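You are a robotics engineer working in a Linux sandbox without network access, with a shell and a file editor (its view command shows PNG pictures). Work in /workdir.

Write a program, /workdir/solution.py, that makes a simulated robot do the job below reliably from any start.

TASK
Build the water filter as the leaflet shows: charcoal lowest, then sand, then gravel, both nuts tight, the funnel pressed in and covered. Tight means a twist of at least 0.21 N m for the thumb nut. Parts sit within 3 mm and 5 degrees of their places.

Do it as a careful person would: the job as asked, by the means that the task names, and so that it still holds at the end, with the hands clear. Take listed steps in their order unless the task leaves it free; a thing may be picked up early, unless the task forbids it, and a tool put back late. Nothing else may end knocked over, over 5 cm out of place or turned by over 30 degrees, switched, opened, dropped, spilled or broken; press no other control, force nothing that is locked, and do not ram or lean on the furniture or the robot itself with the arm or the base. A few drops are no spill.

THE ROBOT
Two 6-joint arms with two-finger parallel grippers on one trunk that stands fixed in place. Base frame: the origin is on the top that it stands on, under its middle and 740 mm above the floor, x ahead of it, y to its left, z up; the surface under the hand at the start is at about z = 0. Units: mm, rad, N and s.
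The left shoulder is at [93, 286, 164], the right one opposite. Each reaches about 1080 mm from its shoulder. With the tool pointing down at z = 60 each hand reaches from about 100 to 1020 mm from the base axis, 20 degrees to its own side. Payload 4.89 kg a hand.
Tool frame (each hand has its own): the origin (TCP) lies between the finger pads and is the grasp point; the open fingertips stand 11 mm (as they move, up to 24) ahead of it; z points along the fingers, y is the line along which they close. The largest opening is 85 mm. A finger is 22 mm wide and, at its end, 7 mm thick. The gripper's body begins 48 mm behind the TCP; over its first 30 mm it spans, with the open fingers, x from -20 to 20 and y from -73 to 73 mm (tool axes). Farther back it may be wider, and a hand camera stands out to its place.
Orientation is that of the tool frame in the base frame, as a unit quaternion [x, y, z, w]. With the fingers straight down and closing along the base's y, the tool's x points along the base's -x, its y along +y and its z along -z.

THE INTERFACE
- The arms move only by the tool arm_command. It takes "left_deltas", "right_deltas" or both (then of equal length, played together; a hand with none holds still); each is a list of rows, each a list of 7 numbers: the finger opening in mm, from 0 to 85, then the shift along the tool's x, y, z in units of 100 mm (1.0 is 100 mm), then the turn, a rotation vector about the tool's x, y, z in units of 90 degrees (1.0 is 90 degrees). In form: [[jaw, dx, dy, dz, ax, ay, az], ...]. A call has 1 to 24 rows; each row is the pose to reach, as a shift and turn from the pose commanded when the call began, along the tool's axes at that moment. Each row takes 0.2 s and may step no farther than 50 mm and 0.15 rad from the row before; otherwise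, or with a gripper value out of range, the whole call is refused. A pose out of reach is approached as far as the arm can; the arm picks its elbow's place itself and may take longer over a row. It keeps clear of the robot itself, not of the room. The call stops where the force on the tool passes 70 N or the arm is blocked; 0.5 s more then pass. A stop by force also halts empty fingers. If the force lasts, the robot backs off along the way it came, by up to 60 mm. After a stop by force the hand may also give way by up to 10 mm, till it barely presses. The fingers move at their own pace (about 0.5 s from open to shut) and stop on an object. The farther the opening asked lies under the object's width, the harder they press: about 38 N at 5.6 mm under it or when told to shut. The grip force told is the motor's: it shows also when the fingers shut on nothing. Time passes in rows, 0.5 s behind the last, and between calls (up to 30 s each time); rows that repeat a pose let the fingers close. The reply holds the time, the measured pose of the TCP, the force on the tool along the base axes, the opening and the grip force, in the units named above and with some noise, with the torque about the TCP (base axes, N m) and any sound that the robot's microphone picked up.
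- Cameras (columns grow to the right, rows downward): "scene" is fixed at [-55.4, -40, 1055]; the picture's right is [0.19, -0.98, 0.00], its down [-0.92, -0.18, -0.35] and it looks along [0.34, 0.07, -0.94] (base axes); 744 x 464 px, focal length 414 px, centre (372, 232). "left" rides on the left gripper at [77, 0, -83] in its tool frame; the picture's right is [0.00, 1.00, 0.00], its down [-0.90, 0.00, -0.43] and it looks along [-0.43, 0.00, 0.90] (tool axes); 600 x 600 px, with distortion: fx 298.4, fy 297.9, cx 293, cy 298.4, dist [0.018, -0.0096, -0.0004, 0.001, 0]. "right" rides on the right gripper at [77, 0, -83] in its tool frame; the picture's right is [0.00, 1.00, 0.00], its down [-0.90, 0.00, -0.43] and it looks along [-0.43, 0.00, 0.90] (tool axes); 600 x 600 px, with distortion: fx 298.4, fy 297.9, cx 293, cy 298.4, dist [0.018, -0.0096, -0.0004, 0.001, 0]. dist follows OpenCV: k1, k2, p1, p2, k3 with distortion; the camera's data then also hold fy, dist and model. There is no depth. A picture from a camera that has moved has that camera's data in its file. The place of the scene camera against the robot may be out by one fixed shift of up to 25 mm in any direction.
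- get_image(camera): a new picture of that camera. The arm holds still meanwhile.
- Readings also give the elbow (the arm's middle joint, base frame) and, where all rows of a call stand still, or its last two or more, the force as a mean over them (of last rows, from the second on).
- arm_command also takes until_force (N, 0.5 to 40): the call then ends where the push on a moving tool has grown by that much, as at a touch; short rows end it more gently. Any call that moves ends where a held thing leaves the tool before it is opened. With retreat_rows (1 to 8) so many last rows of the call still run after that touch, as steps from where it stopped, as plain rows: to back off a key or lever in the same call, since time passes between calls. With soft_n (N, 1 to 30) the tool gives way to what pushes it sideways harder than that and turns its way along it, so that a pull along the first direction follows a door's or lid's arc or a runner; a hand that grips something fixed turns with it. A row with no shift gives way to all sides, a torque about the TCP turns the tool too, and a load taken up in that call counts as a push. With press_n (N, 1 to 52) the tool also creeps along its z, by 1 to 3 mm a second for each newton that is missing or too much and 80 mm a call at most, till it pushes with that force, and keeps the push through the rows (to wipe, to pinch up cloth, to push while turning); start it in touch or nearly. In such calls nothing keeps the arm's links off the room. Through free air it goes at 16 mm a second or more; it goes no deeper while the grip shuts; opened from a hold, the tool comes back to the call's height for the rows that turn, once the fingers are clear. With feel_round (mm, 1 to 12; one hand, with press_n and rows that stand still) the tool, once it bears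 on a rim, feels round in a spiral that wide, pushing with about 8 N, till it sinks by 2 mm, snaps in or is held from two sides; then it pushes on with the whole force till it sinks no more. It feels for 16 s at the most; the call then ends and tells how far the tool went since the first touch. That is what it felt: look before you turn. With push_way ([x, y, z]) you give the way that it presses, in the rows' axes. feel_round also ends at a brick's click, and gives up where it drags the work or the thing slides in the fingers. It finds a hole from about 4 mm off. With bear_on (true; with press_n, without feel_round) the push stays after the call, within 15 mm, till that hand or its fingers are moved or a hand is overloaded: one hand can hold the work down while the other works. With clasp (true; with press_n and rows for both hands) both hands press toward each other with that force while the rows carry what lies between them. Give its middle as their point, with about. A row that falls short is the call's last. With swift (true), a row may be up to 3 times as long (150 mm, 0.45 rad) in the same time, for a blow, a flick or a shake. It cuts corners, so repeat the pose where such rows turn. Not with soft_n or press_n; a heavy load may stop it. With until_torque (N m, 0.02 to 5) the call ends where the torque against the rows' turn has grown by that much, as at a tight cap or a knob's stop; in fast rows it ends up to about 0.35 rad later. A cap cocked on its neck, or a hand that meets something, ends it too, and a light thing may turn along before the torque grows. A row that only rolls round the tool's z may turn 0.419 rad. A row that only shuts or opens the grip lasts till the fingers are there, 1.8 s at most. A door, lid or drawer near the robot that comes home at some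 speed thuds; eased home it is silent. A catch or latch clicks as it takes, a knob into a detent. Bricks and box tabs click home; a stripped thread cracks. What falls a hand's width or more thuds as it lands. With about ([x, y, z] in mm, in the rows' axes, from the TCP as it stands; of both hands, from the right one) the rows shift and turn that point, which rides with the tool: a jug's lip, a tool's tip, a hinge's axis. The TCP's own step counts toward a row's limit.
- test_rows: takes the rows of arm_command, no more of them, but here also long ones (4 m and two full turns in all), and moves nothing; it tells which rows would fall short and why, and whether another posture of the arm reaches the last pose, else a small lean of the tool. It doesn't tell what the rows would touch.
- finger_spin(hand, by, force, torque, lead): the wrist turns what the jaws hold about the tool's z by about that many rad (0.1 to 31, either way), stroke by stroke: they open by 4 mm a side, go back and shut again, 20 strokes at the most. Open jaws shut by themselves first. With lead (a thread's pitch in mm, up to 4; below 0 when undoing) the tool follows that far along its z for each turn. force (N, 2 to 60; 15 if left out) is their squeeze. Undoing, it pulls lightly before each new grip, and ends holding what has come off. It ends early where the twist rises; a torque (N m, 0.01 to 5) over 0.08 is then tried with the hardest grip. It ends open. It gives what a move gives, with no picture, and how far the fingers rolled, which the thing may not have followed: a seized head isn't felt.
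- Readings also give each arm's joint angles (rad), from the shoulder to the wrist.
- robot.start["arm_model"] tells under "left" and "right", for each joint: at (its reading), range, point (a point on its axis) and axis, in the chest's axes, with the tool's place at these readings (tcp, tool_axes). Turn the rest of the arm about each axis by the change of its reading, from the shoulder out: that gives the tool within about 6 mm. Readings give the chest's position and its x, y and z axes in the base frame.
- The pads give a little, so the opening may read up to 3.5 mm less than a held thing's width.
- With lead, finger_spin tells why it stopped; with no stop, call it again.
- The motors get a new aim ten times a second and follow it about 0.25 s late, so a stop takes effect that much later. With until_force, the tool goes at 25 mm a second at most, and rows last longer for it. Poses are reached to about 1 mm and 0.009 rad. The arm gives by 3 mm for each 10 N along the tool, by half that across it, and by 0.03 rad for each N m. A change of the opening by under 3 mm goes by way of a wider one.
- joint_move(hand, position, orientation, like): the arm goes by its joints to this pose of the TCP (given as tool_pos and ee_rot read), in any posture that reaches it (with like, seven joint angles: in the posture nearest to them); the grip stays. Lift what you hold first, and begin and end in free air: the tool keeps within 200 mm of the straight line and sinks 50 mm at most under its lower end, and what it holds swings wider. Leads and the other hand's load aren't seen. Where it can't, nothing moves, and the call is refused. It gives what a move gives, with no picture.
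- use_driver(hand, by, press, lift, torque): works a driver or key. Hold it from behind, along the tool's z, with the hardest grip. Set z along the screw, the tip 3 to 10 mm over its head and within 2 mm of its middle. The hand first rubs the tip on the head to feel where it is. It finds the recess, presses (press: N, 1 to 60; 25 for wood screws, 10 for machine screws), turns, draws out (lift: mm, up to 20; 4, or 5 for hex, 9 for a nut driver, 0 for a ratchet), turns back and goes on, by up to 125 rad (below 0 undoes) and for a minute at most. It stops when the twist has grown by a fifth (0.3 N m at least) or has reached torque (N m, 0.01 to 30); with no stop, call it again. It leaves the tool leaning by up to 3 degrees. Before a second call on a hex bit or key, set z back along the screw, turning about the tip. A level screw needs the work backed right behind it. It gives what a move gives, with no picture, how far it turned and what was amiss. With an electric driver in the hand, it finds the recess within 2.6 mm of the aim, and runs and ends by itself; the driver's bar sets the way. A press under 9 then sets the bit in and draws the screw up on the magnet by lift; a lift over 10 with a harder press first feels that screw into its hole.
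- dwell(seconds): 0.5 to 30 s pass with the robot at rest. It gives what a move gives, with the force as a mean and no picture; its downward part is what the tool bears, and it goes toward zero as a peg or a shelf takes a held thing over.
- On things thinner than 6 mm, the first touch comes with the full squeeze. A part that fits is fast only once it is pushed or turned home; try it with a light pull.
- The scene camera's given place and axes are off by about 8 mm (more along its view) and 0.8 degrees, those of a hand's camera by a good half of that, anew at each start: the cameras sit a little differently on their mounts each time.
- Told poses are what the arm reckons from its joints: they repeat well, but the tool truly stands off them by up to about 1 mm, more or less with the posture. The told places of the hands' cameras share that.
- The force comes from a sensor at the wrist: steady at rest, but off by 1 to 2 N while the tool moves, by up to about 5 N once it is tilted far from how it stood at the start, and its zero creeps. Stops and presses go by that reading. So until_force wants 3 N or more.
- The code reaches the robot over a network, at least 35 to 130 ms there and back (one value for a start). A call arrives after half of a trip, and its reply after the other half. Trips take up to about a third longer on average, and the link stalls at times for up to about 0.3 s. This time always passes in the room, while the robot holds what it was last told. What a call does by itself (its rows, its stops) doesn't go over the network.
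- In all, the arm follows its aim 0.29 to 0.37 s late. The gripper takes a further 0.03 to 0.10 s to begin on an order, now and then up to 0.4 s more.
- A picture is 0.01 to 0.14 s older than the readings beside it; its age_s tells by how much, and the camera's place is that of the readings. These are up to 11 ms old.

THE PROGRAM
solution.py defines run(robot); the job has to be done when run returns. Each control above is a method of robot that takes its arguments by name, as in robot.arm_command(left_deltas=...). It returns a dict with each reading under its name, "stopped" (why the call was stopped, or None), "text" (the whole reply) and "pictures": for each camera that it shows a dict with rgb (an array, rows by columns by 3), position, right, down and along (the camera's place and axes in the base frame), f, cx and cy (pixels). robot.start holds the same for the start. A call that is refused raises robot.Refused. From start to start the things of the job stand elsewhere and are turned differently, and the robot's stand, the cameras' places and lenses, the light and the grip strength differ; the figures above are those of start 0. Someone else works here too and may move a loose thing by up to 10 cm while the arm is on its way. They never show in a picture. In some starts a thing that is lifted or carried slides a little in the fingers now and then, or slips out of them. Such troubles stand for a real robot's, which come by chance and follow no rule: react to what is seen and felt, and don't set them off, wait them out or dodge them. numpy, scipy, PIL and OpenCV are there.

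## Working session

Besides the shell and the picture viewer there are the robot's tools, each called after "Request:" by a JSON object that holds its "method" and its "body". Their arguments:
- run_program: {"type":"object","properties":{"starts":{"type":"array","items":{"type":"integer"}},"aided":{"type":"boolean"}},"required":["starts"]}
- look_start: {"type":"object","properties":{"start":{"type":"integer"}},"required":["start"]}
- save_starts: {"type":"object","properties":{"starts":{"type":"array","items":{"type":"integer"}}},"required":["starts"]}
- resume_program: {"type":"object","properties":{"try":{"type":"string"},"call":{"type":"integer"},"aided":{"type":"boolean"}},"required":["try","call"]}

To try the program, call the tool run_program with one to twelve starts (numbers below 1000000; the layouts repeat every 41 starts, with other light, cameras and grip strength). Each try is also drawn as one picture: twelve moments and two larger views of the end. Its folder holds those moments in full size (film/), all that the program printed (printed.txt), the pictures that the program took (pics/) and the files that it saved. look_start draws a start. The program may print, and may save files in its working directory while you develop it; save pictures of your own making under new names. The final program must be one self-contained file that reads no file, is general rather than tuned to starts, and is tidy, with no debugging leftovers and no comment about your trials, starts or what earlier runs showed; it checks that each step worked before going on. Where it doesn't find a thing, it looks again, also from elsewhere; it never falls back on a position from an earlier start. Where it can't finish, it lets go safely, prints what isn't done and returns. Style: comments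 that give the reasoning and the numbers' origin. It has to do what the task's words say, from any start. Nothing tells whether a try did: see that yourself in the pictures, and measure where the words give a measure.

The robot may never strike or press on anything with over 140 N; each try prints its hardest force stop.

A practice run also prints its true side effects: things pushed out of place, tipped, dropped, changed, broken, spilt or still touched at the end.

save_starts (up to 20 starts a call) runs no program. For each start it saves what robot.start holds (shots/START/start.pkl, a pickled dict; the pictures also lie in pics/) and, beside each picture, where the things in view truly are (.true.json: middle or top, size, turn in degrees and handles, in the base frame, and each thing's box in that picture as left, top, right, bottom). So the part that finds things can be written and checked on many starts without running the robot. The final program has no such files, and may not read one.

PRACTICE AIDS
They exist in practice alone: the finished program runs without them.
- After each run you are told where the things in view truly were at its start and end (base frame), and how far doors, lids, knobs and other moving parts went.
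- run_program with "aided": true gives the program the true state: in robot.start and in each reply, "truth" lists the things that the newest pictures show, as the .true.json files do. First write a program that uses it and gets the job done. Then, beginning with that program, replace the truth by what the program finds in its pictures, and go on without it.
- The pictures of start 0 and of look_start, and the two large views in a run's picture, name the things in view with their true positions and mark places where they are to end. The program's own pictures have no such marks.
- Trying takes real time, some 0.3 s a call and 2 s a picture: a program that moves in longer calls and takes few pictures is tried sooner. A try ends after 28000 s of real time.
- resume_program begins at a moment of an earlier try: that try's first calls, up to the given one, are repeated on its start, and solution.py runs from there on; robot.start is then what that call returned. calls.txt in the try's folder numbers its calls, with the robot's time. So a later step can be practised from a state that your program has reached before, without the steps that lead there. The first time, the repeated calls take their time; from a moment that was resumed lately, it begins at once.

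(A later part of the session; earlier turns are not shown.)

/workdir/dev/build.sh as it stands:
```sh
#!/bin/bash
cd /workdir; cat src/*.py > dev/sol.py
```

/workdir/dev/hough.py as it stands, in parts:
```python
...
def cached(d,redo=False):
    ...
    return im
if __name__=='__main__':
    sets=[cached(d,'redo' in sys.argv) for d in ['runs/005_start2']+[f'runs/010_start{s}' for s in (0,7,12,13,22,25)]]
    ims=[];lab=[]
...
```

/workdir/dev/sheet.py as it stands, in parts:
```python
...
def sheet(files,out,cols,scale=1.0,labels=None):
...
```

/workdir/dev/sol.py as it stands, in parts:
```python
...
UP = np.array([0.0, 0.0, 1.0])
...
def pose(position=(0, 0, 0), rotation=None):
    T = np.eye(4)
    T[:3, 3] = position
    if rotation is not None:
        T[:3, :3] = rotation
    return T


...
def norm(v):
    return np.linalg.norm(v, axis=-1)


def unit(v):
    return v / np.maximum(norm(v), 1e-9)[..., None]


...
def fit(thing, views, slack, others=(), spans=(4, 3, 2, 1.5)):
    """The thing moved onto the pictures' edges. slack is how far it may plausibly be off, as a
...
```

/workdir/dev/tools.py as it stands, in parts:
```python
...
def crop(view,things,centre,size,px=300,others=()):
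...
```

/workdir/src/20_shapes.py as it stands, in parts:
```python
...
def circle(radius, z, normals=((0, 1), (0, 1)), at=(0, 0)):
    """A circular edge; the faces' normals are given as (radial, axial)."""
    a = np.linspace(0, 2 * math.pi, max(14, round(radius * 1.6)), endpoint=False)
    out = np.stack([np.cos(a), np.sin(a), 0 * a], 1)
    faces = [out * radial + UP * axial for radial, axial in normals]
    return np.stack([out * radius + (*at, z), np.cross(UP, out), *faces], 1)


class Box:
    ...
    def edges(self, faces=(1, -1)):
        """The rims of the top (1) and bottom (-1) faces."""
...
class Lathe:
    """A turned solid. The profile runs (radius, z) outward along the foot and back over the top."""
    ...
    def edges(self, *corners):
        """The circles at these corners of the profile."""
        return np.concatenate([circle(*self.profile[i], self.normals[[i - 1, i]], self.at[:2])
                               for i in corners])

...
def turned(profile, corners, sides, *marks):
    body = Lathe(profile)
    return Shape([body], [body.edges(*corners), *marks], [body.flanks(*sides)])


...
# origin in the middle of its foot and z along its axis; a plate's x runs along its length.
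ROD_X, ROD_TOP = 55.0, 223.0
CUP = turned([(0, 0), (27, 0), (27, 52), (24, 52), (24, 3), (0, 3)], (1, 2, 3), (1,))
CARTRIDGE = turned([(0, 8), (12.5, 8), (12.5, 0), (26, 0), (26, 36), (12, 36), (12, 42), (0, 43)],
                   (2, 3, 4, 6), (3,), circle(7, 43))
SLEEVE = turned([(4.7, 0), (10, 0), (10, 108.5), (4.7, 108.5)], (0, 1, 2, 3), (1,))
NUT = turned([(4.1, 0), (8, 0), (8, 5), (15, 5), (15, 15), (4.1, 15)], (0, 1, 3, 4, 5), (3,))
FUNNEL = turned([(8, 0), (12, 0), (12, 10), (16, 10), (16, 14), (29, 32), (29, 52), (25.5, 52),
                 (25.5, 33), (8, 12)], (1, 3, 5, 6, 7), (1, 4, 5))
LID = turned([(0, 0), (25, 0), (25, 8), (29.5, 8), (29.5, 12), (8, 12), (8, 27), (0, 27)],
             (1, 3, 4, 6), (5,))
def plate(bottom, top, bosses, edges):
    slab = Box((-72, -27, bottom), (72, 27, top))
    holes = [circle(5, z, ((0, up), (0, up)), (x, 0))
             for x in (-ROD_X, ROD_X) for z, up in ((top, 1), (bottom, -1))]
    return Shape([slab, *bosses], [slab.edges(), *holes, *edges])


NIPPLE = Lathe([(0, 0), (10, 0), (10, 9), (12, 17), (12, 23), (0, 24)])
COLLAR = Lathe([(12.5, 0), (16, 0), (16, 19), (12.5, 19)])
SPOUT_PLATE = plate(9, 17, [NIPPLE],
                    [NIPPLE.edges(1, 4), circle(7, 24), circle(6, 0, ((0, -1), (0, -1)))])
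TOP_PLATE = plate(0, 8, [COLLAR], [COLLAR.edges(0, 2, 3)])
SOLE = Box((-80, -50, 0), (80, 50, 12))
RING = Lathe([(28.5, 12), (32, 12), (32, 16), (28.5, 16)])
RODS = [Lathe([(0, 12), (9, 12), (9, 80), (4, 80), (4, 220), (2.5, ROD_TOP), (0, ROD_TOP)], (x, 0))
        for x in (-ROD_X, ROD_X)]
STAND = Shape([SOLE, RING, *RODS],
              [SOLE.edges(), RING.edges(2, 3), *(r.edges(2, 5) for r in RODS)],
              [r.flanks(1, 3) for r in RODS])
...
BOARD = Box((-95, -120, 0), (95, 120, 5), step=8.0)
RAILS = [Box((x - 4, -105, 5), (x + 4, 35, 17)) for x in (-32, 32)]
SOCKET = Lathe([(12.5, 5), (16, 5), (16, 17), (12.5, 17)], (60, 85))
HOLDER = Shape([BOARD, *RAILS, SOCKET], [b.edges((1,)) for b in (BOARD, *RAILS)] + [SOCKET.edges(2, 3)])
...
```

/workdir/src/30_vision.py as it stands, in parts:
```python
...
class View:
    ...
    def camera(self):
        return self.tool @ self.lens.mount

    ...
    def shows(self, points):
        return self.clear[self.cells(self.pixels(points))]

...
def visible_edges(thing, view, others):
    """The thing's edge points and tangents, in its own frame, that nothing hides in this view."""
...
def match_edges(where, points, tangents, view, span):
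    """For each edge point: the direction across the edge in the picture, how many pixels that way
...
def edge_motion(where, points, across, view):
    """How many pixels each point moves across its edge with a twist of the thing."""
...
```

View /workdir/view/a.png

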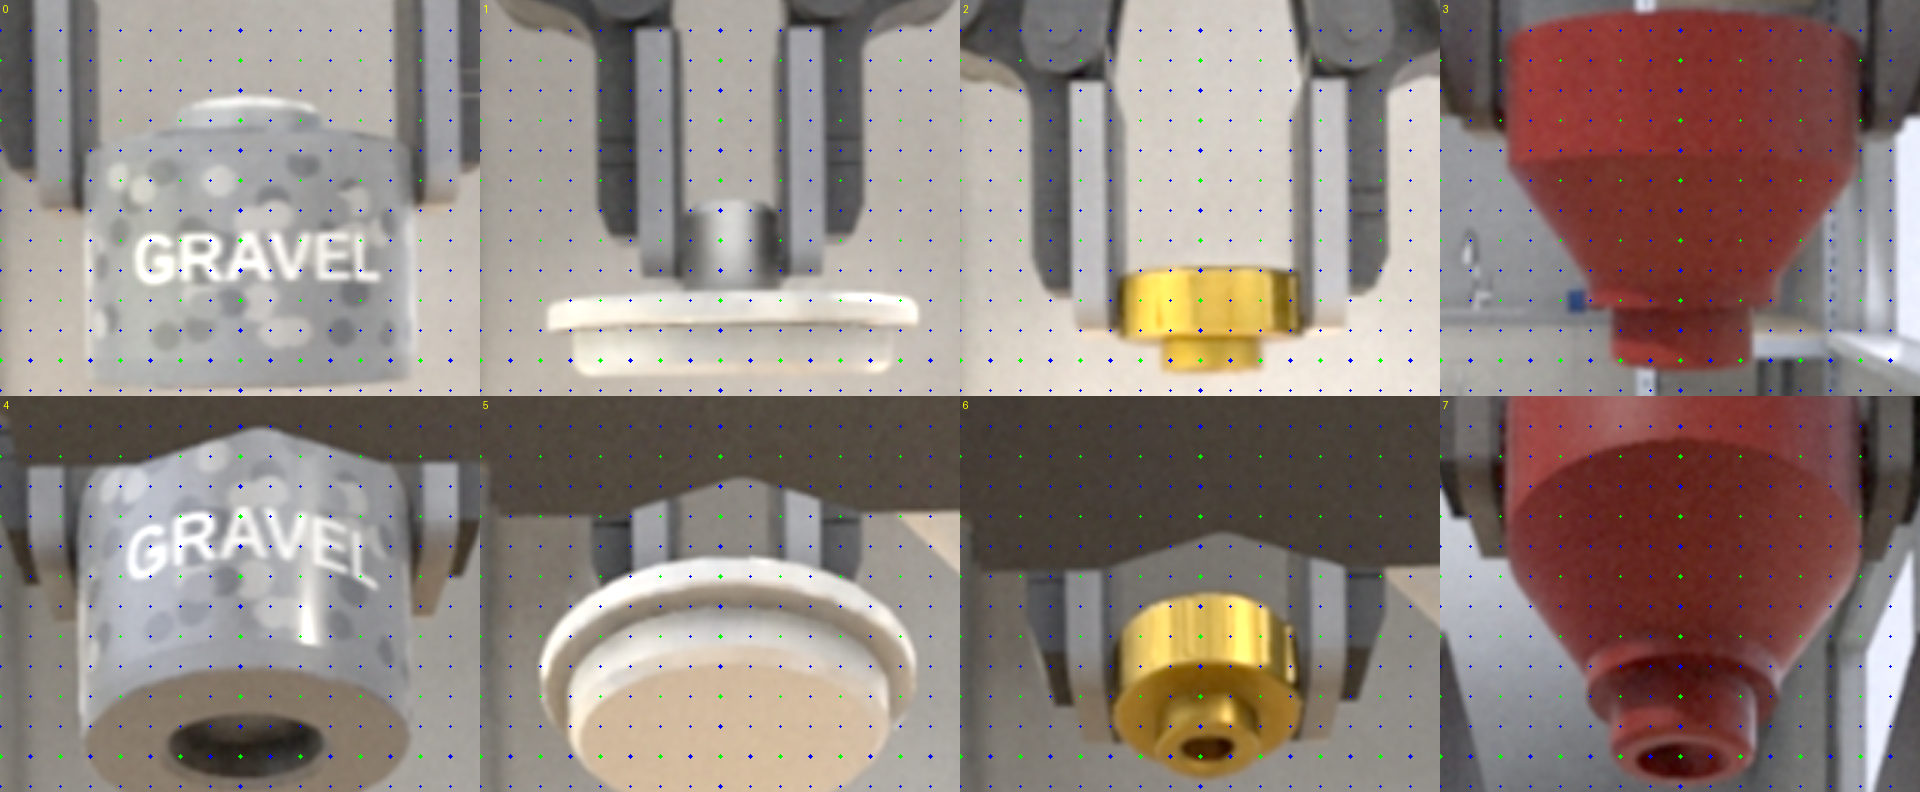

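```bash
cd /workdir && python - <<'EOF'
s=open('src/20_shapes.py').read()
s=s.replace('''CUP = turned([(0, 0), (27, 0), (27, 52), (24, 52), (24, 3), (0, 3)], (1, 2, 3), (1,))''','''CUP = turned([(0, 0), (27, 0), (27, 52), (24.5, 52), (24.5, 3), (0, 3)], (1, 2, 3), (1,))''')
s=s.replace('(12, 36), (12, 42), (0, 43)]','(11.8, 36), (11.8, 42), (0, 43)]')
s=s.replace('''FUNNEL = turned([(8, 0), (12, 0), (12, 10), (16, 10), (16, 14), (29, 32), (29, 52), (25.5, 52),
                 (25.5, 33), (8, 12)], (1, 3, 5, 6, 7), (1, 4, 5))''','''FUNNEL = turned([(7.5, 0), (12, 0), (12, 9), (15.5, 9), (15.5, 12), (29, 32), (29, 52), (25.7, 52),
                 (25.7, 33), (7.5, 12)], (1, 3, 5, 6, 7), (1, 4, 5))''')
s=s.replace("RING = Lathe([(28.5, 12), (32, 12), (32, 16), (28.5, 16)])","RING = Lathe([(28.3, 12), (31.7, 12), (31.7, 18), (28.3, 18)])")
s=s.replace("(9, 12), (9, 80), (4, 80)","(8, 12), (8, 80), (4, 80)")
s=s.replace("for x in (-32, 32)]","for x in (-35, 35)]").replace("(60, 85))","(57, 82))")
open('src/20_shapes.py','w').write(s)
EOF
bash dev/build.sh; cat > dev/dims.py <<'EOF'
from hough import *
from collections import defaultdict
def regress(items,name,maxd=400,span=2.5):
    G=defaultdict(list)
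    for th,V in items:
        sh=th.shape
        for v in V:
            d=norm(v.camera[:3,3]-th.middle)
            if not v.shows(th.middle) or d>maxd: continue
            t=fit(th,[v],(1,1,0.2,0,0,0.002),spans=(2,1.5))
            if t.score<0.3: continue
            p,tg=visible_edges(t,v,())
            if len(p)<5: continue
            ac,off,cl=match_edges(t.pose,p,tg,v,span); J=edge_motion(t.pose,p,ac,v)[:,:3]
            for q,u,j,o,c in zip(p,tg,J,off,cl):
                if c<0.4: continue
                k=np.flatnonzero(norm(sh.edges[:,0]-q)<1e-3)
                if len(k):
                    e=sh.edges[k[0]]; out=np.cross(u,UP)
                    nb=sh.edges[k[0]-1 if k[0] else 1]; nb2=sh.edges[min(k[0]+1,len(sh.edges)-1)]
                    straight=abs(u@nb[1])>0.99999 or (abs(u@nb2[1])>0.99999 and k[0]+1<len(sh.edges))
                    if straight and (abs(u[0])>0.99999 or abs(u[1])>0.99999):
                        ax=1 if abs(u[0])>0.5 else 0; out=np.eye(3)[ax]; key=('line','xy'[ax],round(float(q[ax]),1),round(float(q[2]),1))
                        G[key].append((j@out,j[2],0,0,o,c))
                    else:
                        cs=[(0,0),(55,0),(-55,0),(57,82)]; c0=min(cs,key=lambda c0:abs(np.cross(np.append(q[:2]-c0,0),out)[2])+0.001*np.hypot(*(q[:2]-c0)))
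                        key=('circ',c0,round(float(np.hypot(*(q[:2]-c0))),1),round(float(q[2]),1)); G[key].append((j@out,j[2],j[0],j[1],o,c))
                else:
                    c0=(0,0) if sh is not STAND else (55*int(np.sign(q[0])),0); out=unit(np.append(q[:2]-c0,0)); r=np.hypot(*(q[:2]-c0))
                    G[('flank',c0,round(float(r)) if abs(u[2])>0.999 else -1,0)].append((j@out,0,j[0],j[1],o,c))
    print(name)
    for k in sorted(G,key=str):
        A=np.array(G[k]); 
        if len(A)<25: continue
        X,y,w=A[:,:4],A[:,4],A[:,5]; b=np.zeros(4)
        for _ in range(10):
            ww=w/(1+((y-X@b)/0.4)**2); b=np.linalg.solve(X.T@(X*ww[:,None])+np.eye(4)*0.3,X.T@(ww*y))
        print('   ',k,len(A),'dr,dz,dx,dy',b,'mad',np.median(np.abs(y-X@b)).round(2))
if __name__=='__main__':
    sets=[cached(d,'redo' in sys.argv) for d in ['runs/005_start2']+[f'runs/010_start{s}' for s in (0,7,12,13,22,25)]]
    for nm,sh in (('cart',CARTRIDGE),('cup',CUP),('lid',LID),('nut',NUT),('sleeve',SLEEVE),('funnel',FUNNEL),('spout',SPOUT_PLATE),('top',TOP_PLATE),('stand',STAND),('holder',HOLDER)):
        regress([(t,V) for L,V,th in sets for t in th if t.shape is sh],nm,400 if sh not in (HOLDER,) else 600)
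EOF
python dev/dims.py redo
```

```text
runs/005_start2 50 0.48 [ 0.77 -1.37  3.2  -6.45 -1.68  1.61 -1.57 -0.01 -4.51  2.1  11.22 -6.96] [-1.01 -0.35]
runs/010_start0 82 0.53 [-2.72  2.65  6.97  3.61  0.18  1.35  6.43  0.01  0.33  0.78 -1.77  0.22] [-0.97 -0.04]
runs/010_start7 69 0.47 [  3.9    2.04   4.75   1.72   0.81   0.55  -0.73   1.18 -13.86   3.31  -4.26   2.81] [-1.25  0.7 ]
runs/010_start12 67 0.52 [-3.57 -5.09  5.66  1.26 -3.39  0.11  1.68  2.41 -2.97  4.21 -3.47  0.97] [-0.59  0.97]
runs/010_start13 74 0.47 [-0.03  0.83 -5.02  1.16  5.12 -9.28 -1.52 -0.23 -8.73 -1.54  0.39 -6.53] [-0.19 -0.7 ]
runs/010_start22 79 0.61 [ -0.94   1.29 -10.53   0.6   -1.77  -1.94   3.77  -8.39   1.98   1.75  -0.03  -0.25] [-0.2   0.58]
runs/010_start25 74 0.5 [ 1.23 -2.03 -1.5  -7.12  2.33 -3.47 -1.96  0.78  9.5  -1.28  0.59 -1.85] [ 0.3  -1.01]
cart
    ('circ', (0, 0), 11.8, 42.0) 882 dr,dz,dx,dy [ 0.16 -0.13  0.03 -0.01] mad 0.23
    ('circ', (0, 0), 26.0, 0.0) 737 dr,dz,dx,dy [-0.19  0.42  0.01 -0.02] mad 0.22
    ('circ', (0, 0), 26.0, 36.0) 1886 dr,dz,dx,dy [-0.15 -0.43 -0.05 -0.  ] mad 0.32
    ('circ', (0, 0), 7.0, 43.0) 648 dr,dz,dx,dy [-0.29  0.8   0.04 -0.04] mad 0.19
    ('flank', (0, 0), 26, 0) 783 dr,dz,dx,dy [-0.23  0.   -0.06  0.05] mad 0.51
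cup
    ('circ', (0, 0), 24.5, 52.0) 374 dr,dz,dx,dy [ 0.09 -0.03 -0.01  0.03] mad 0.23
    ('circ', (0, 0), 27.0, 0.0) 92 dr,dz,dx,dy [-0.53  0.36 -0.21 -0.53] mad 0.41
    ('circ', (0, 0), 27.0, 52.0) 402 dr,dz,dx,dy [-0.14 -0.09  0.07 -0.03] mad 0.18
    ('flank', (0, 0), 27, 0) 198 dr,dz,dx,dy [-0.17  0.    0.04  0.01] mad 0.36
lid
    ('circ', (0, 0), 25.0, 0.0) 48 dr,dz,dx,dy [-0.88 -0.73  0.1   0.61] mad 0.9
    ('circ', (0, 0), 29.5, 12.0) 848 dr,dz,dx,dy [-0.14 -0.4  -0.02  0.02] mad 0.18
    ('circ', (0, 0), 29.5, 8.0) 359 dr,dz,dx,dy [-0.34  1.95  0.01  0.07] mad 0.2
    ('circ', (0, 0), 8.0, 27.0) 224 dr,dz,dx,dy [-0.07 -0.31 -0.04  0.04] mad 0.27
    ('flank', (0, 0), 8, 0) 101 dr,dz,dx,dy [-0.17  0.   -0.01  0.04] mad 0.25
nut
    ('circ', (0, 0), 15.0, 15.0) 717 dr,dz,dx,dy [-0.15 -0.1   0.02 -0.03] mad 0.23
    ('circ', (0, 0), 15.0, 5.0) 336 dr,dz,dx,dy [-0.4   0.06  0.05  0.13] mad 0.32
    ('circ', (0, 0), 4.1, 0.0) 75 dr,dz,dx,dy [ 0.92 -1.08 -0.1   0.23] mad 0.54
    ('circ', (0, 0), 4.1, 15.0) 451 dr,dz,dx,dy [ 0.09 -0.14  0.03 -0.04] mad 0.23
    ('flank', (0, 0), 15, 0) 119 dr,dz,dx,dy [-0.23  0.    0.16  0.06] mad 0.26
sleeve
    ('circ', (0, 0), 10.0, 0.0) 90 dr,dz,dx,dy [-0.19 -0.22 -0.12 -0.08] mad 0.4
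    ('circ', (0, 0), 10.0, 108.5) 411 dr,dz,dx,dy [-0.07  0.13  0.02  0.02] mad 0.16
    ('circ', (0, 0), 4.7, 108.5) 362 dr,dz,dx,dy [-0.19 -0.45 -0.03  0.03] mad 0.24
    ('flank', (0, 0), 10, 0) 916 dr,dz,dx,dy [-0.04  0.   -0.02 -0.03] mad 0.22
funnel
    ('circ', (0, 0), 12.0, 0.0) 56 dr,dz,dx,dy [-0.24  0.66 -0.2   0.05] mad 0.37
    ('circ', (0, 0), 15.5, 9.0) 53 dr,dz,dx,dy [ 0.43  0.5  -0.33  0.02] mad 0.25
    ('circ', (0, 0), 25.7, 52.0) 895 dr,dz,dx,dy [ 0.05  0.07  0.02 -0.  ] mad 0.15
    ('circ', (0, 0), 29.0, 32.0) 414 dr,dz,dx,dy [-0.17 -0.34 -0.02  0.01] mad 0.14
    ('circ', (0, 0), 29.0, 52.0) 911 dr,dz,dx,dy [ 0.04 -0.08  0.01 -0.01] mad 0.16
    ('flank', (0, 0), -1, 0) 41 dr,dz,dx,dy [ 0.05  0.   -0.18  0.12] mad 0.22
    ('flank', (0, 0), 29, 0) 202 dr,dz,dx,dy [-0.11  0.    0.02  0.  ] mad 0.19
spout
    ('circ', (-55, 0), 5.0, 17.0) 26 dr,dz,dx,dy [-0.46 -0.14 -1.06  0.02] mad 0.07
    ('circ', (0, 0), 12.0, 23.0) 55 dr,dz,dx,dy [-0.64 -1.27 -0.23  0.09] mad 0.26
    ('circ', (0, 0), 7.0, 24.0) 47 dr,dz,dx,dy [-0.35  0.47 -0.06 -0.06] mad 0.12
    ('circ', (55, 0), 5.0, 17.0) 48 dr,dz,dx,dy [-0.56  0.08  0.91 -0.  ] mad 0.13
    ('line', 'x', 72.0, 17.0) 44 dr,dz,dx,dy [ 0.02 -0.15  0.    0.  ] mad 0.1
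    ('line', 'y', -27.0, 17.0) 94 dr,dz,dx,dy [-0.02 -0.21  0.    0.  ] mad 0.08
    ('line', 'y', -27.0, 9.0) 36 dr,dz,dx,dy [0.28 0.01 0.   0.  ] mad 0.11
    ('line', 'y', 27.0, 17.0) 84 dr,dz,dx,dy [0.01 0.   0.   0.  ] mad 0.08
top
    ('circ', (-55, 0), 5.0, 8.0) 78 dr,dz,dx,dy [-0.36 -0.03 -0.92 -0.08] mad 0.25
    ('circ', (0, 0), 12.5, 19.0) 120 dr,dz,dx,dy [ 0.31 -1.12 -0.05 -0.21] mad 0.22
    ('circ', (0, 0), 16.0, 19.0) 143 dr,dz,dx,dy [ 0.13 -0.67  0.02  0.03] mad 0.14
    ('circ', (55, 0), 5.0, 8.0) 84 dr,dz,dx,dy [-0.37 -0.07  1.17  0.1 ] mad 0.16
    ('line', 'x', -72.0, 8.0) 66 dr,dz,dx,dy [0.16 0.64 0.   0.  ] mad 0.12
    ('line', 'x', 72.0, 8.0) 66 dr,dz,dx,dy [ 0.09 -0.01  0.    0.  ] mad 0.13
    ('line', 'y', -27.0, 0.0) 38 dr,dz,dx,dy [0.09 0.07 0.   0.  ] mad 0.19
    ('line', 'y', -27.0, 8.0) 174 dr,dz,dx,dy [0.19 0.04 0.   0.  ] mad 0.13
    ('line', 'y', 27.0, 0.0) 87 dr,dz,dx,dy [-0.41 -0.02  0.    0.  ] mad 0.15
    ('line', 'y', 27.0, 8.0) 174 dr,dz,dx,dy [-0.06 -0.06  0.    0.  ] mad 0.12
stand
    ('circ', (-55, 0), 2.5, 223.0) 660 dr,dz,dx,dy [ 0.45  0.62 -0.47  0.02] mad 0.5
    ('circ', (-55, 0), 8.0, 80.0) 696 dr,dz,dx,dy [ 0.8   1.17 -0.61  0.12] mad 0.22
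    ('circ', (0, 0), 28.3, 18.0) 2658 dr,dz,dx,dy [-0.07  0.37 -0.07  0.01] mad 0.22
    ('circ', (0, 0), 31.7, 18.0) 3007 dr,dz,dx,dy [ 0.11  1.45 -0.   -0.02] mad 0.19
    ('circ', (55, 0), 2.5, 223.0) 560 dr,dz,dx,dy [0.5  0.82 0.59 0.01] mad 0.54
    ('circ', (55, 0), 26.7, 18.0) 59 dr,dz,dx,dy [-0.06  0.24 -0.06 -0.  ] mad 0.28
    ('circ', (55, 0), 8.0, 80.0) 677 dr,dz,dx,dy [ 0.8   1.2   0.68 -0.07] mad 0.23
    ('flank', (-55, 0), 4, 0) 3750 dr,dz,dx,dy [-0.29  0.   -0.42 -0.01] mad 0.31
    ('flank', (-55, 0), 8, 0) 1599 dr,dz,dx,dy [ 0.69  0.   -0.49 -0.04] mad 0.33
    ('flank', (55, 0), 4, 0) 3563 dr,dz,dx,dy [-0.29  0.    0.54 -0.08] mad 0.34
    ('flank', (55, 0), 8, 0) 1484 dr,dz,dx,dy [ 0.71  0.    0.63 -0.  ] mad 0.29
    ('line', 'x', -80.0, 0.0) 260 dr,dz,dx,dy [0.28 0.62 0.   0.  ] mad 0.21
    ('line', 'x', -80.0, 12.0) 1019 dr,dz,dx,dy [-0.13 -0.55  0.    0.  ] mad 0.23
    ('line', 'x', 31.7, 18.0) 59 dr,dz,dx,dy [0.1  1.37 0.   0.  ] mad 0.22
    ('line', 'x', 80.0, 0.0) 113 dr,dz,dx,dy [-0.27  0.02  0.    0.  ] mad 0.23
    ('line', 'x', 80.0, 12.0) 969 dr,dz,dx,dy [ 0.04 -0.78  0.    0.  ] mad 0.3
    ('line', 'y', -50.0, 0.0) 824 dr,dz,dx,dy [0.25 1.25 0.   0.  ] mad 0.22
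    ('line', 'y', -50.0, 12.0) 1884 dr,dz,dx,dy [-0.39 -0.66  0.    0.  ] mad 0.23
    ('line', 'y', 50.0, 0.0) 839 dr,dz,dx,dy [-0.24  1.2   0.    0.  ] mad 0.3
    ('line', 'y', 50.0, 12.0) 1870 dr,dz,dx,dy [ 0.18 -0.29  0.    0.  ] mad 0.28
holder
    ('circ', (57, 82), 12.5, 17.0) 837 dr,dz,dx,dy [ 0.15 -1.22 -0.97  0.57] mad 0.73
    ('circ', (57, 82), 16.0, 17.0) 1009 dr,dz,dx,dy [-0.29 -0.57 -1.09  0.51] mad 0.7
    ('line', 'x', -31.0, 17.0) 1087 dr,dz,dx,dy [ 0.66 -0.73  0.    0.  ] mad 0.2
    ('line', 'x', -39.0, 17.0) 669 dr,dz,dx,dy [1.08 0.2  0.   0.  ] mad 0.36
    ('line', 'x', -95.0, 5.0) 1066 dr,dz,dx,dy [0.35 0.11 0.   0.  ] mad 0.26
    ('line', 'x', 31.0, 17.0) 780 dr,dz,dx,dy [-0.25 -0.34  0.    0.  ] mad 0.26
    ('line', 'x', 39.0, 17.0) 1309 dr,dz,dx,dy [-0.95 -0.43  0.    0.  ] mad 0.22
    ('line', 'x', 73.0, 17.0) 26 dr,dz,dx,dy [-0.28 -0.04  0.    0.  ] mad 0.98
    ('line', 'x', 95.0, 5.0) 1597 dr,dz,dx,dy [ 0.05 -0.08  0.    0.  ] mad 0.15
    ('line', 'y', -105.0, 17.0) 27 dr,dz,dx,dy [-1.09  0.2   0.    0.  ] mad 0.88
    ('line', 'y', -120.0, 5.0) 922 dr,dz,dx,dy [ 0.02 -0.26  0.    0.  ] mad 0.15
    ('line', 'y', 120.0, 5.0) 1132 dr,dz,dx,dy [-0.18  0.04  0.    0.  ] mad 0.15
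    ('line', 'y', 35.0, 17.0) 133 dr,dz,dx,dy [-0.99  2.87  0.    0.  ] mad 1.05
```

```bash
cd /workdir && python - <<'EOF'
s=open('src/20_shapes.py').read()
s=s.replace("ROD_X, ROD_TOP = 55.0, 223.0","ROD_X, ROD_TOP = 56.0, 223.0")
s=s.replace("(11.8, 36), (11.8, 42), (0, 43)]","(12, 36), (12, 42), (0, 43)]").replace("circle(7, 43)","circle(6.8, 43.3)").replace("circle(7, 24)","circle(6.8, 24.3)")
s=s.replace("RING = Lathe([(28.3, 12), (31.7, 12), (31.7, 18), (28.3, 18)])","RING = Lathe([(28.2, 12), (31.8, 12), (31.8, 19), (28.2, 19)])")
s=s.replace("(8, 12), (8, 80), (4, 80), (4, 220), (2.5, ROD_TOP)","(9, 12), (9, 80), (3.9, 80), (3.9, 220), (2.7, ROD_TOP)")
s=s.replace("circle(5, z,","circle(4.6, z,").replace("(4.7, 0), (10, 0), (10, 108.5), (4.7, 108.5)","(4.6, 0), (10, 0), (10, 108.5), (4.6, 108.5)")
s=s.replace("(x - 4, -105, 5), (x + 4, 35, 17)","(x - 3, -110, 5), (x + 3, 40, 17)").replace("(57, 82))","(55, 85))")
s=s.replace("(12.5, 0), (16, 0), (16, 19), (12.5, 19)","(12.8, 0), (16, 0), (16, 18.5), (12.8, 18.5)")
open('src/20_shapes.py','w').write(s)
s=open('dev/dims.py').read()
s=s.replace("(55,0),(-55,0),(57,82)","(56,0),(-56,0),(55,85)").replace("55*int","56*int")
open('dev/dims.py','w').write(s)
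EOF
bash dev/build.sh; python dev/dims.py redo
```

```text
runs/005_start2 50 0.43 [ 0.57 -1.2   3.22 -6.46 -1.61  1.63  0.13  0.12 -2.8   0.34  7.77 -4.41] [-0.81 -0.53]
runs/010_start0 82 0.47 [-2.99  1.53  6.42  2.13  0.41  1.58  6.14 -0.39  0.12  0.32 -1.53  0.38] [-1.04 -0.05]
runs/010_start7 69 0.4 [  3.63   0.74   4.1    0.05   1.1    0.56  -0.92   0.48 -14.26   2.49  -4.05   2.72] [-1.33  0.57]
runs/010_start12 67 0.41 [-3.3  -5.44  5.38  0.77 -3.54 -0.17  2.03  1.54 -3.43  3.17 -3.81  0.75] [-0.59  0.89]
runs/010_start13 74 0.41 [ 0.01  0.8  -5.47  0.98  5.12 -9.24 -1.86 -0.47 -9.   -1.87  0.69 -6.56] [-0.24 -0.79]
runs/010_start22 79 0.54 [ -1.84   1.85 -10.63   1.04  -0.83  -1.33   3.56  -8.61   1.76   1.55   0.16  -0.17] [-0.29  0.59]
runs/010_start25 74 0.43 [ 1.62 -2.23 -1.7  -7.44  2.03 -3.95 -2.1   0.41  9.19 -1.8   0.74 -1.98] [ 0.32 -1.07]
cart
    ('circ', (0, 0), 12.0, 42.0) 882 dr,dz,dx,dy [-0.01 -0.13  0.02 -0.  ] mad 0.22
    ('circ', (0, 0), 26.0, 0.0) 738 dr,dz,dx,dy [-0.17  0.44  0.02 -0.01] mad 0.22
    ('circ', (0, 0), 26.0, 36.0) 1889 dr,dz,dx,dy [-0.14 -0.46 -0.04  0.  ] mad 0.33
    ('circ', (0, 0), 6.8, 43.3) 650 dr,dz,dx,dy [-0.08  0.48  0.02 -0.03] mad 0.18
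    ('flank', (0, 0), 26, 0) 782 dr,dz,dx,dy [-0.22  0.   -0.06  0.03] mad 0.51
cup
    ('circ', (0, 0), 24.5, 52.0) 375 dr,dz,dx,dy [ 0.09 -0.04 -0.04  0.02] mad 0.24
    ('circ', (0, 0), 27.0, 0.0) 94 dr,dz,dx,dy [-0.48  0.31 -0.19 -0.5 ] mad 0.41
    ('circ', (0, 0), 27.0, 52.0) 401 dr,dz,dx,dy [-0.13 -0.08  0.07 -0.03] mad 0.16
    ('flank', (0, 0), 27, 0) 199 dr,dz,dx,dy [-0.16  0.    0.04  0.01] mad 0.34
lid
    ('circ', (0, 0), 25.0, 0.0) 47 dr,dz,dx,dy [-0.97 -0.84  0.1   0.46] mad 0.9
    ('circ', (0, 0), 29.5, 12.0) 848 dr,dz,dx,dy [-0.13 -0.4  -0.02  0.01] mad 0.18
    ('circ', (0, 0), 29.5, 8.0) 356 dr,dz,dx,dy [-0.33  1.97  0.02  0.08] mad 0.19
    ('circ', (0, 0), 8.0, 27.0) 227 dr,dz,dx,dy [-0.08 -0.29 -0.04  0.03] mad 0.28
    ('flank', (0, 0), 8, 0) 103 dr,dz,dx,dy [-0.18  0.    0.    0.02] mad 0.26
nut
    ('circ', (0, 0), 15.0, 15.0) 718 dr,dz,dx,dy [-0.14 -0.08  0.02 -0.02] mad 0.21
    ('circ', (0, 0), 15.0, 5.0) 337 dr,dz,dx,dy [-0.43 -0.01  0.05  0.12] mad 0.31
    ('circ', (0, 0), 4.1, 0.0) 77 dr,dz,dx,dy [ 0.89 -1.05 -0.15  0.09] mad 0.56
    ('circ', (0, 0), 4.1, 15.0) 450 dr,dz,dx,dy [ 0.1  -0.14  0.03 -0.04] mad 0.22
    ('flank', (0, 0), 15, 0) 120 dr,dz,dx,dy [-0.23  0.    0.17  0.07] mad 0.25
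sleeve
    ('circ', (0, 0), 10.0, 0.0) 92 dr,dz,dx,dy [-0.22 -0.16  0.01 -0.12] mad 0.29
    ('circ', (0, 0), 10.0, 108.5) 421 dr,dz,dx,dy [-0.06  0.19  0.01  0.01] mad 0.15
    ('circ', (0, 0), 4.6, 108.5) 368 dr,dz,dx,dy [-0.09 -0.42 -0.02  0.02] mad 0.22
    ('flank', (0, 0), 10, 0) 946 dr,dz,dx,dy [-0.04  0.   -0.01 -0.03] mad 0.2
funnel
    ('circ', (0, 0), 12.0, 0.0) 55 dr,dz,dx,dy [-0.2   0.78 -0.11  0.07] mad 0.31
    ('circ', (0, 0), 15.5, 9.0) 53 dr,dz,dx,dy [ 0.44  0.53 -0.24  0.01] mad 0.26
    ('circ', (0, 0), 25.7, 52.0) 910 dr,dz,dx,dy [ 0.08  0.08  0.02 -0.  ] mad 0.14
    ('circ', (0, 0), 29.0, 32.0) 421 dr,dz,dx,dy [-0.13 -0.29 -0.05  0.  ] mad 0.15
    ('circ', (0, 0), 29.0, 52.0) 924 dr,dz,dx,dy [ 0.07 -0.05  0.01 -0.  ] mad 0.16
    ('flank', (0, 0), -1, 0) 40 dr,dz,dx,dy [ 0.01  0.   -0.09  0.1 ] mad 0.21
    ('flank', (0, 0), 29, 0) 202 dr,dz,dx,dy [-0.07  0.    0.01  0.01] mad 0.2
spout
    ('circ', (-56, 0), 4.6, 17.0) 51 dr,dz,dx,dy [-0.03  0.52 -0.21 -0.09] mad 0.29
    ('circ', (0, 0), 12.0, 23.0) 92 dr,dz,dx,dy [-0.69 -1.27 -0.37  0.16] mad 0.38
    ('circ', (0, 0), 6.8, 24.3) 85 dr,dz,dx,dy [-0.12  0.19 -0.14 -0.14] mad 0.16
    ('circ', (56, 0), 4.6, 17.0) 79 dr,dz,dx,dy [-0.08  0.03  0.07  0.05] mad 0.13
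    ('line', 'x', -72.0, 17.0) 39 dr,dz,dx,dy [-0.2   2.03  0.    0.  ] mad 0.32
    ('line', 'x', 72.0, 17.0) 71 dr,dz,dx,dy [ 0.17 -0.07  0.    0.  ] mad 0.15
    ('line', 'y', -27.0, 17.0) 180 dr,dz,dx,dy [-0.1  -0.15  0.    0.  ] mad 0.18
    ('line', 'y', -27.0, 9.0) 92 dr,dz,dx,dy [0.13 0.15 0.   0.  ] mad 0.24
    ('line', 'y', 27.0, 17.0) 170 dr,dz,dx,dy [0.01 0.15 0.   0.  ] mad 0.13
top
    ('circ', (-56, 0), 4.6, 8.0) 78 dr,dz,dx,dy [ 0.11 -0.11 -0.04 -0.06] mad 0.2
    ('circ', (0, 0), 12.8, 18.5) 120 dr,dz,dx,dy [ 0.04 -0.73 -0.08 -0.21] mad 0.21
    ('circ', (0, 0), 16.0, 18.5) 143 dr,dz,dx,dy [ 0.15 -0.29  0.01  0.02] mad 0.13
    ('circ', (56, 0), 4.6, 8.0) 84 dr,dz,dx,dy [ 0.07 -0.19  0.19  0.08] mad 0.15
    ('line', 'x', -72.0, 8.0) 66 dr,dz,dx,dy [0.15 0.8  0.   0.  ] mad 0.11
    ('line', 'x', 72.0, 8.0) 66 dr,dz,dx,dy [0.09 0.01 0.   0.  ] mad 0.12
    ('line', 'y', -27.0, 0.0) 37 dr,dz,dx,dy [0.05 0.06 0.   0.  ] mad 0.18
    ('line', 'y', -27.0, 8.0) 174 dr,dz,dx,dy [ 0.16 -0.02  0.    0.  ] mad 0.12
    ('line', 'y', 27.0, 0.0) 87 dr,dz,dx,dy [-0.41 -0.14  0.    0.  ] mad 0.15
    ('line', 'y', 27.0, 8.0) 174 dr,dz,dx,dy [-0.03 -0.11  0.    0.  ] mad 0.13
stand
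    ('circ', (-56, 0), 2.7, 223.0) 712 dr,dz,dx,dy [0.29 0.5  0.19 0.03] mad 0.36
    ('circ', (-56, 0), 9.0, 80.0) 683 dr,dz,dx,dy [-0.14  0.44  0.09  0.07] mad 0.14
    ('circ', (0, 0), 28.2, 19.0) 2609 dr,dz,dx,dy [ 0.13 -1.16 -0.11  0.03] mad 0.22
    ('circ', (0, 0), 31.8, 19.0) 2960 dr,dz,dx,dy [ 0.11 -0.25 -0.03  0.02] mad 0.13
    ('circ', (56, 0), 2.7, 223.0) 649 dr,dz,dx,dy [0.37 0.56 0.02 0.01] mad 0.34
    ('circ', (56, 0), 27.8, 19.0) 58 dr,dz,dx,dy [-0.05 -0.65 -0.05 -0.  ] mad 0.28
    ('circ', (56, 0), 9.0, 80.0) 667 dr,dz,dx,dy [-0.09  0.45 -0.08  0.02] mad 0.16
    ('flank', (-56, 0), 4, 0) 3748 dr,dz,dx,dy [-0.15  0.    0.04 -0.02] mad 0.26
    ('flank', (-56, 0), 9, 0) 1597 dr,dz,dx,dy [-0.21  0.    0.09 -0.  ] mad 0.28
    ('flank', (56, 0), 4, 0) 3577 dr,dz,dx,dy [-0.11  0.   -0.02 -0.04] mad 0.28
    ('flank', (56, 0), 9, 0) 1490 dr,dz,dx,dy [-0.21  0.   -0.05  0.05] mad 0.25
    ('line', 'x', -80.0, 0.0) 240 dr,dz,dx,dy [-0.08  1.87  0.    0.  ] mad 0.21
    ('line', 'x', -80.0, 12.0) 988 dr,dz,dx,dy [-0.41 -1.46  0.    0.  ] mad 0.2
    ('line', 'x', 31.8, 19.0) 58 dr,dz,dx,dy [-0.02  0.3   0.    0.  ] mad 0.11
    ('line', 'x', 80.0, 0.0) 113 dr,dz,dx,dy [ 0.02 -0.03  0.    0.  ] mad 0.2
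    ('line', 'x', 80.0, 12.0) 933 dr,dz,dx,dy [ 0.25 -1.22  0.    0.  ] mad 0.3
    ('line', 'y', -50.0, 0.0) 766 dr,dz,dx,dy [-0.06  1.77  0.    0.  ] mad 0.19
    ('line', 'y', -50.0, 12.0) 1852 dr,dz,dx,dy [-0.55 -1.61  0.    0.  ] mad 0.25
    ('line', 'y', 50.0, 0.0) 855 dr,dz,dx,dy [0.18 2.24 0.   0.  ] mad 0.25
    ('line', 'y', 50.0, 12.0) 1843 dr,dz,dx,dy [ 0.22 -0.81  0.    0.  ] mad 0.35
holder
    ('circ', (55, 85), 12.5, 17.0) 941 dr,dz,dx,dy [ 0.51 -1.97 -0.82 -0.38] mad 0.85
    ('circ', (55, 85), 16.0, 17.0) 1060 dr,dz,dx,dy [-0.64 -0.72 -0.25 -0.13] mad 0.6
    ('line', 'x', -32.0, 17.0) 1057 dr,dz,dx,dy [ 1.61 -0.45  0.    0.  ] mad 0.14
    ('line', 'x', -38.0, 17.0) 693 dr,dz,dx,dy [0.28 0.31 0.   0.  ] mad 0.21
    ('line', 'x', -95.0, 5.0) 1061 dr,dz,dx,dy [0.26 0.37 0.   0.  ] mad 0.19
    ('line', 'x', 32.0, 17.0) 767 dr,dz,dx,dy [-1.49 -0.26  0.    0.  ] mad 0.17
    ('line', 'x', 38.0, 17.0) 1331 dr,dz,dx,dy [-0.15 -0.32  0.    0.  ] mad 0.12
    ('line', 'x', 71.0, 17.0) 33 dr,dz,dx,dy [-0.3   0.56  0.    0.  ] mad 1.35
    ('line', 'x', 95.0, 5.0) 1573 dr,dz,dx,dy [-0.12  0.07  0.    0.  ] mad 0.11
    ('line', 'y', -110.0, 17.0) 58 dr,dz,dx,dy [-0.    0.39  0.    0.  ] mad 0.73
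    ('line', 'y', -120.0, 5.0) 953 dr,dz,dx,dy [-0.   -0.23  0.    0.  ] mad 0.14
    ('line', 'y', 120.0, 5.0) 1119 dr,dz,dx,dy [-0.17  0.26  0.    0.  ] mad 0.12
    ('line', 'y', 40.0, 17.0) 28 dr,dz,dx,dy [-1.21 -0.17  0.    0.  ] mad 0.82
```

```bash
cd /workdir && cat > dev/t3.py <<'EOF'
from hough import *
ims=[]
for d in ('runs/005_start2','runs/010_start0'):
    L,V,th=cached(d)
    for t in th:
        if t.shape in (HOLDER,STAND):
            vs=sorted([v for v in V if v.shows(t.middle)],key=lambda v:norm(v.camera[:3,3]-t.middle))
            for v in vs[:2]: ims.append(crop(v,[t],t.pose[:3,3],300 if t.shape is HOLDER else 210,600))
    print([ (t.name,t.pose[:2,3]) for t in th if t.shape in (HOLDER,SLEEVE)])
sheet(ims[:6],'view/a.png',3)
EOF
python dev/t3.py
```

```text
[('spacer sleeve', array([464.28, 313.84])), ('spacer sleeve', array([464.42, 263.43])), ('parts holder', array([379.7 , 242.91]))]
[('spacer sleeve', array([396.87, 300.5 ])), ('spacer sleeve', array([395.8 , 250.51])), ('parts holder', array([310.24, 232.08]))]
```

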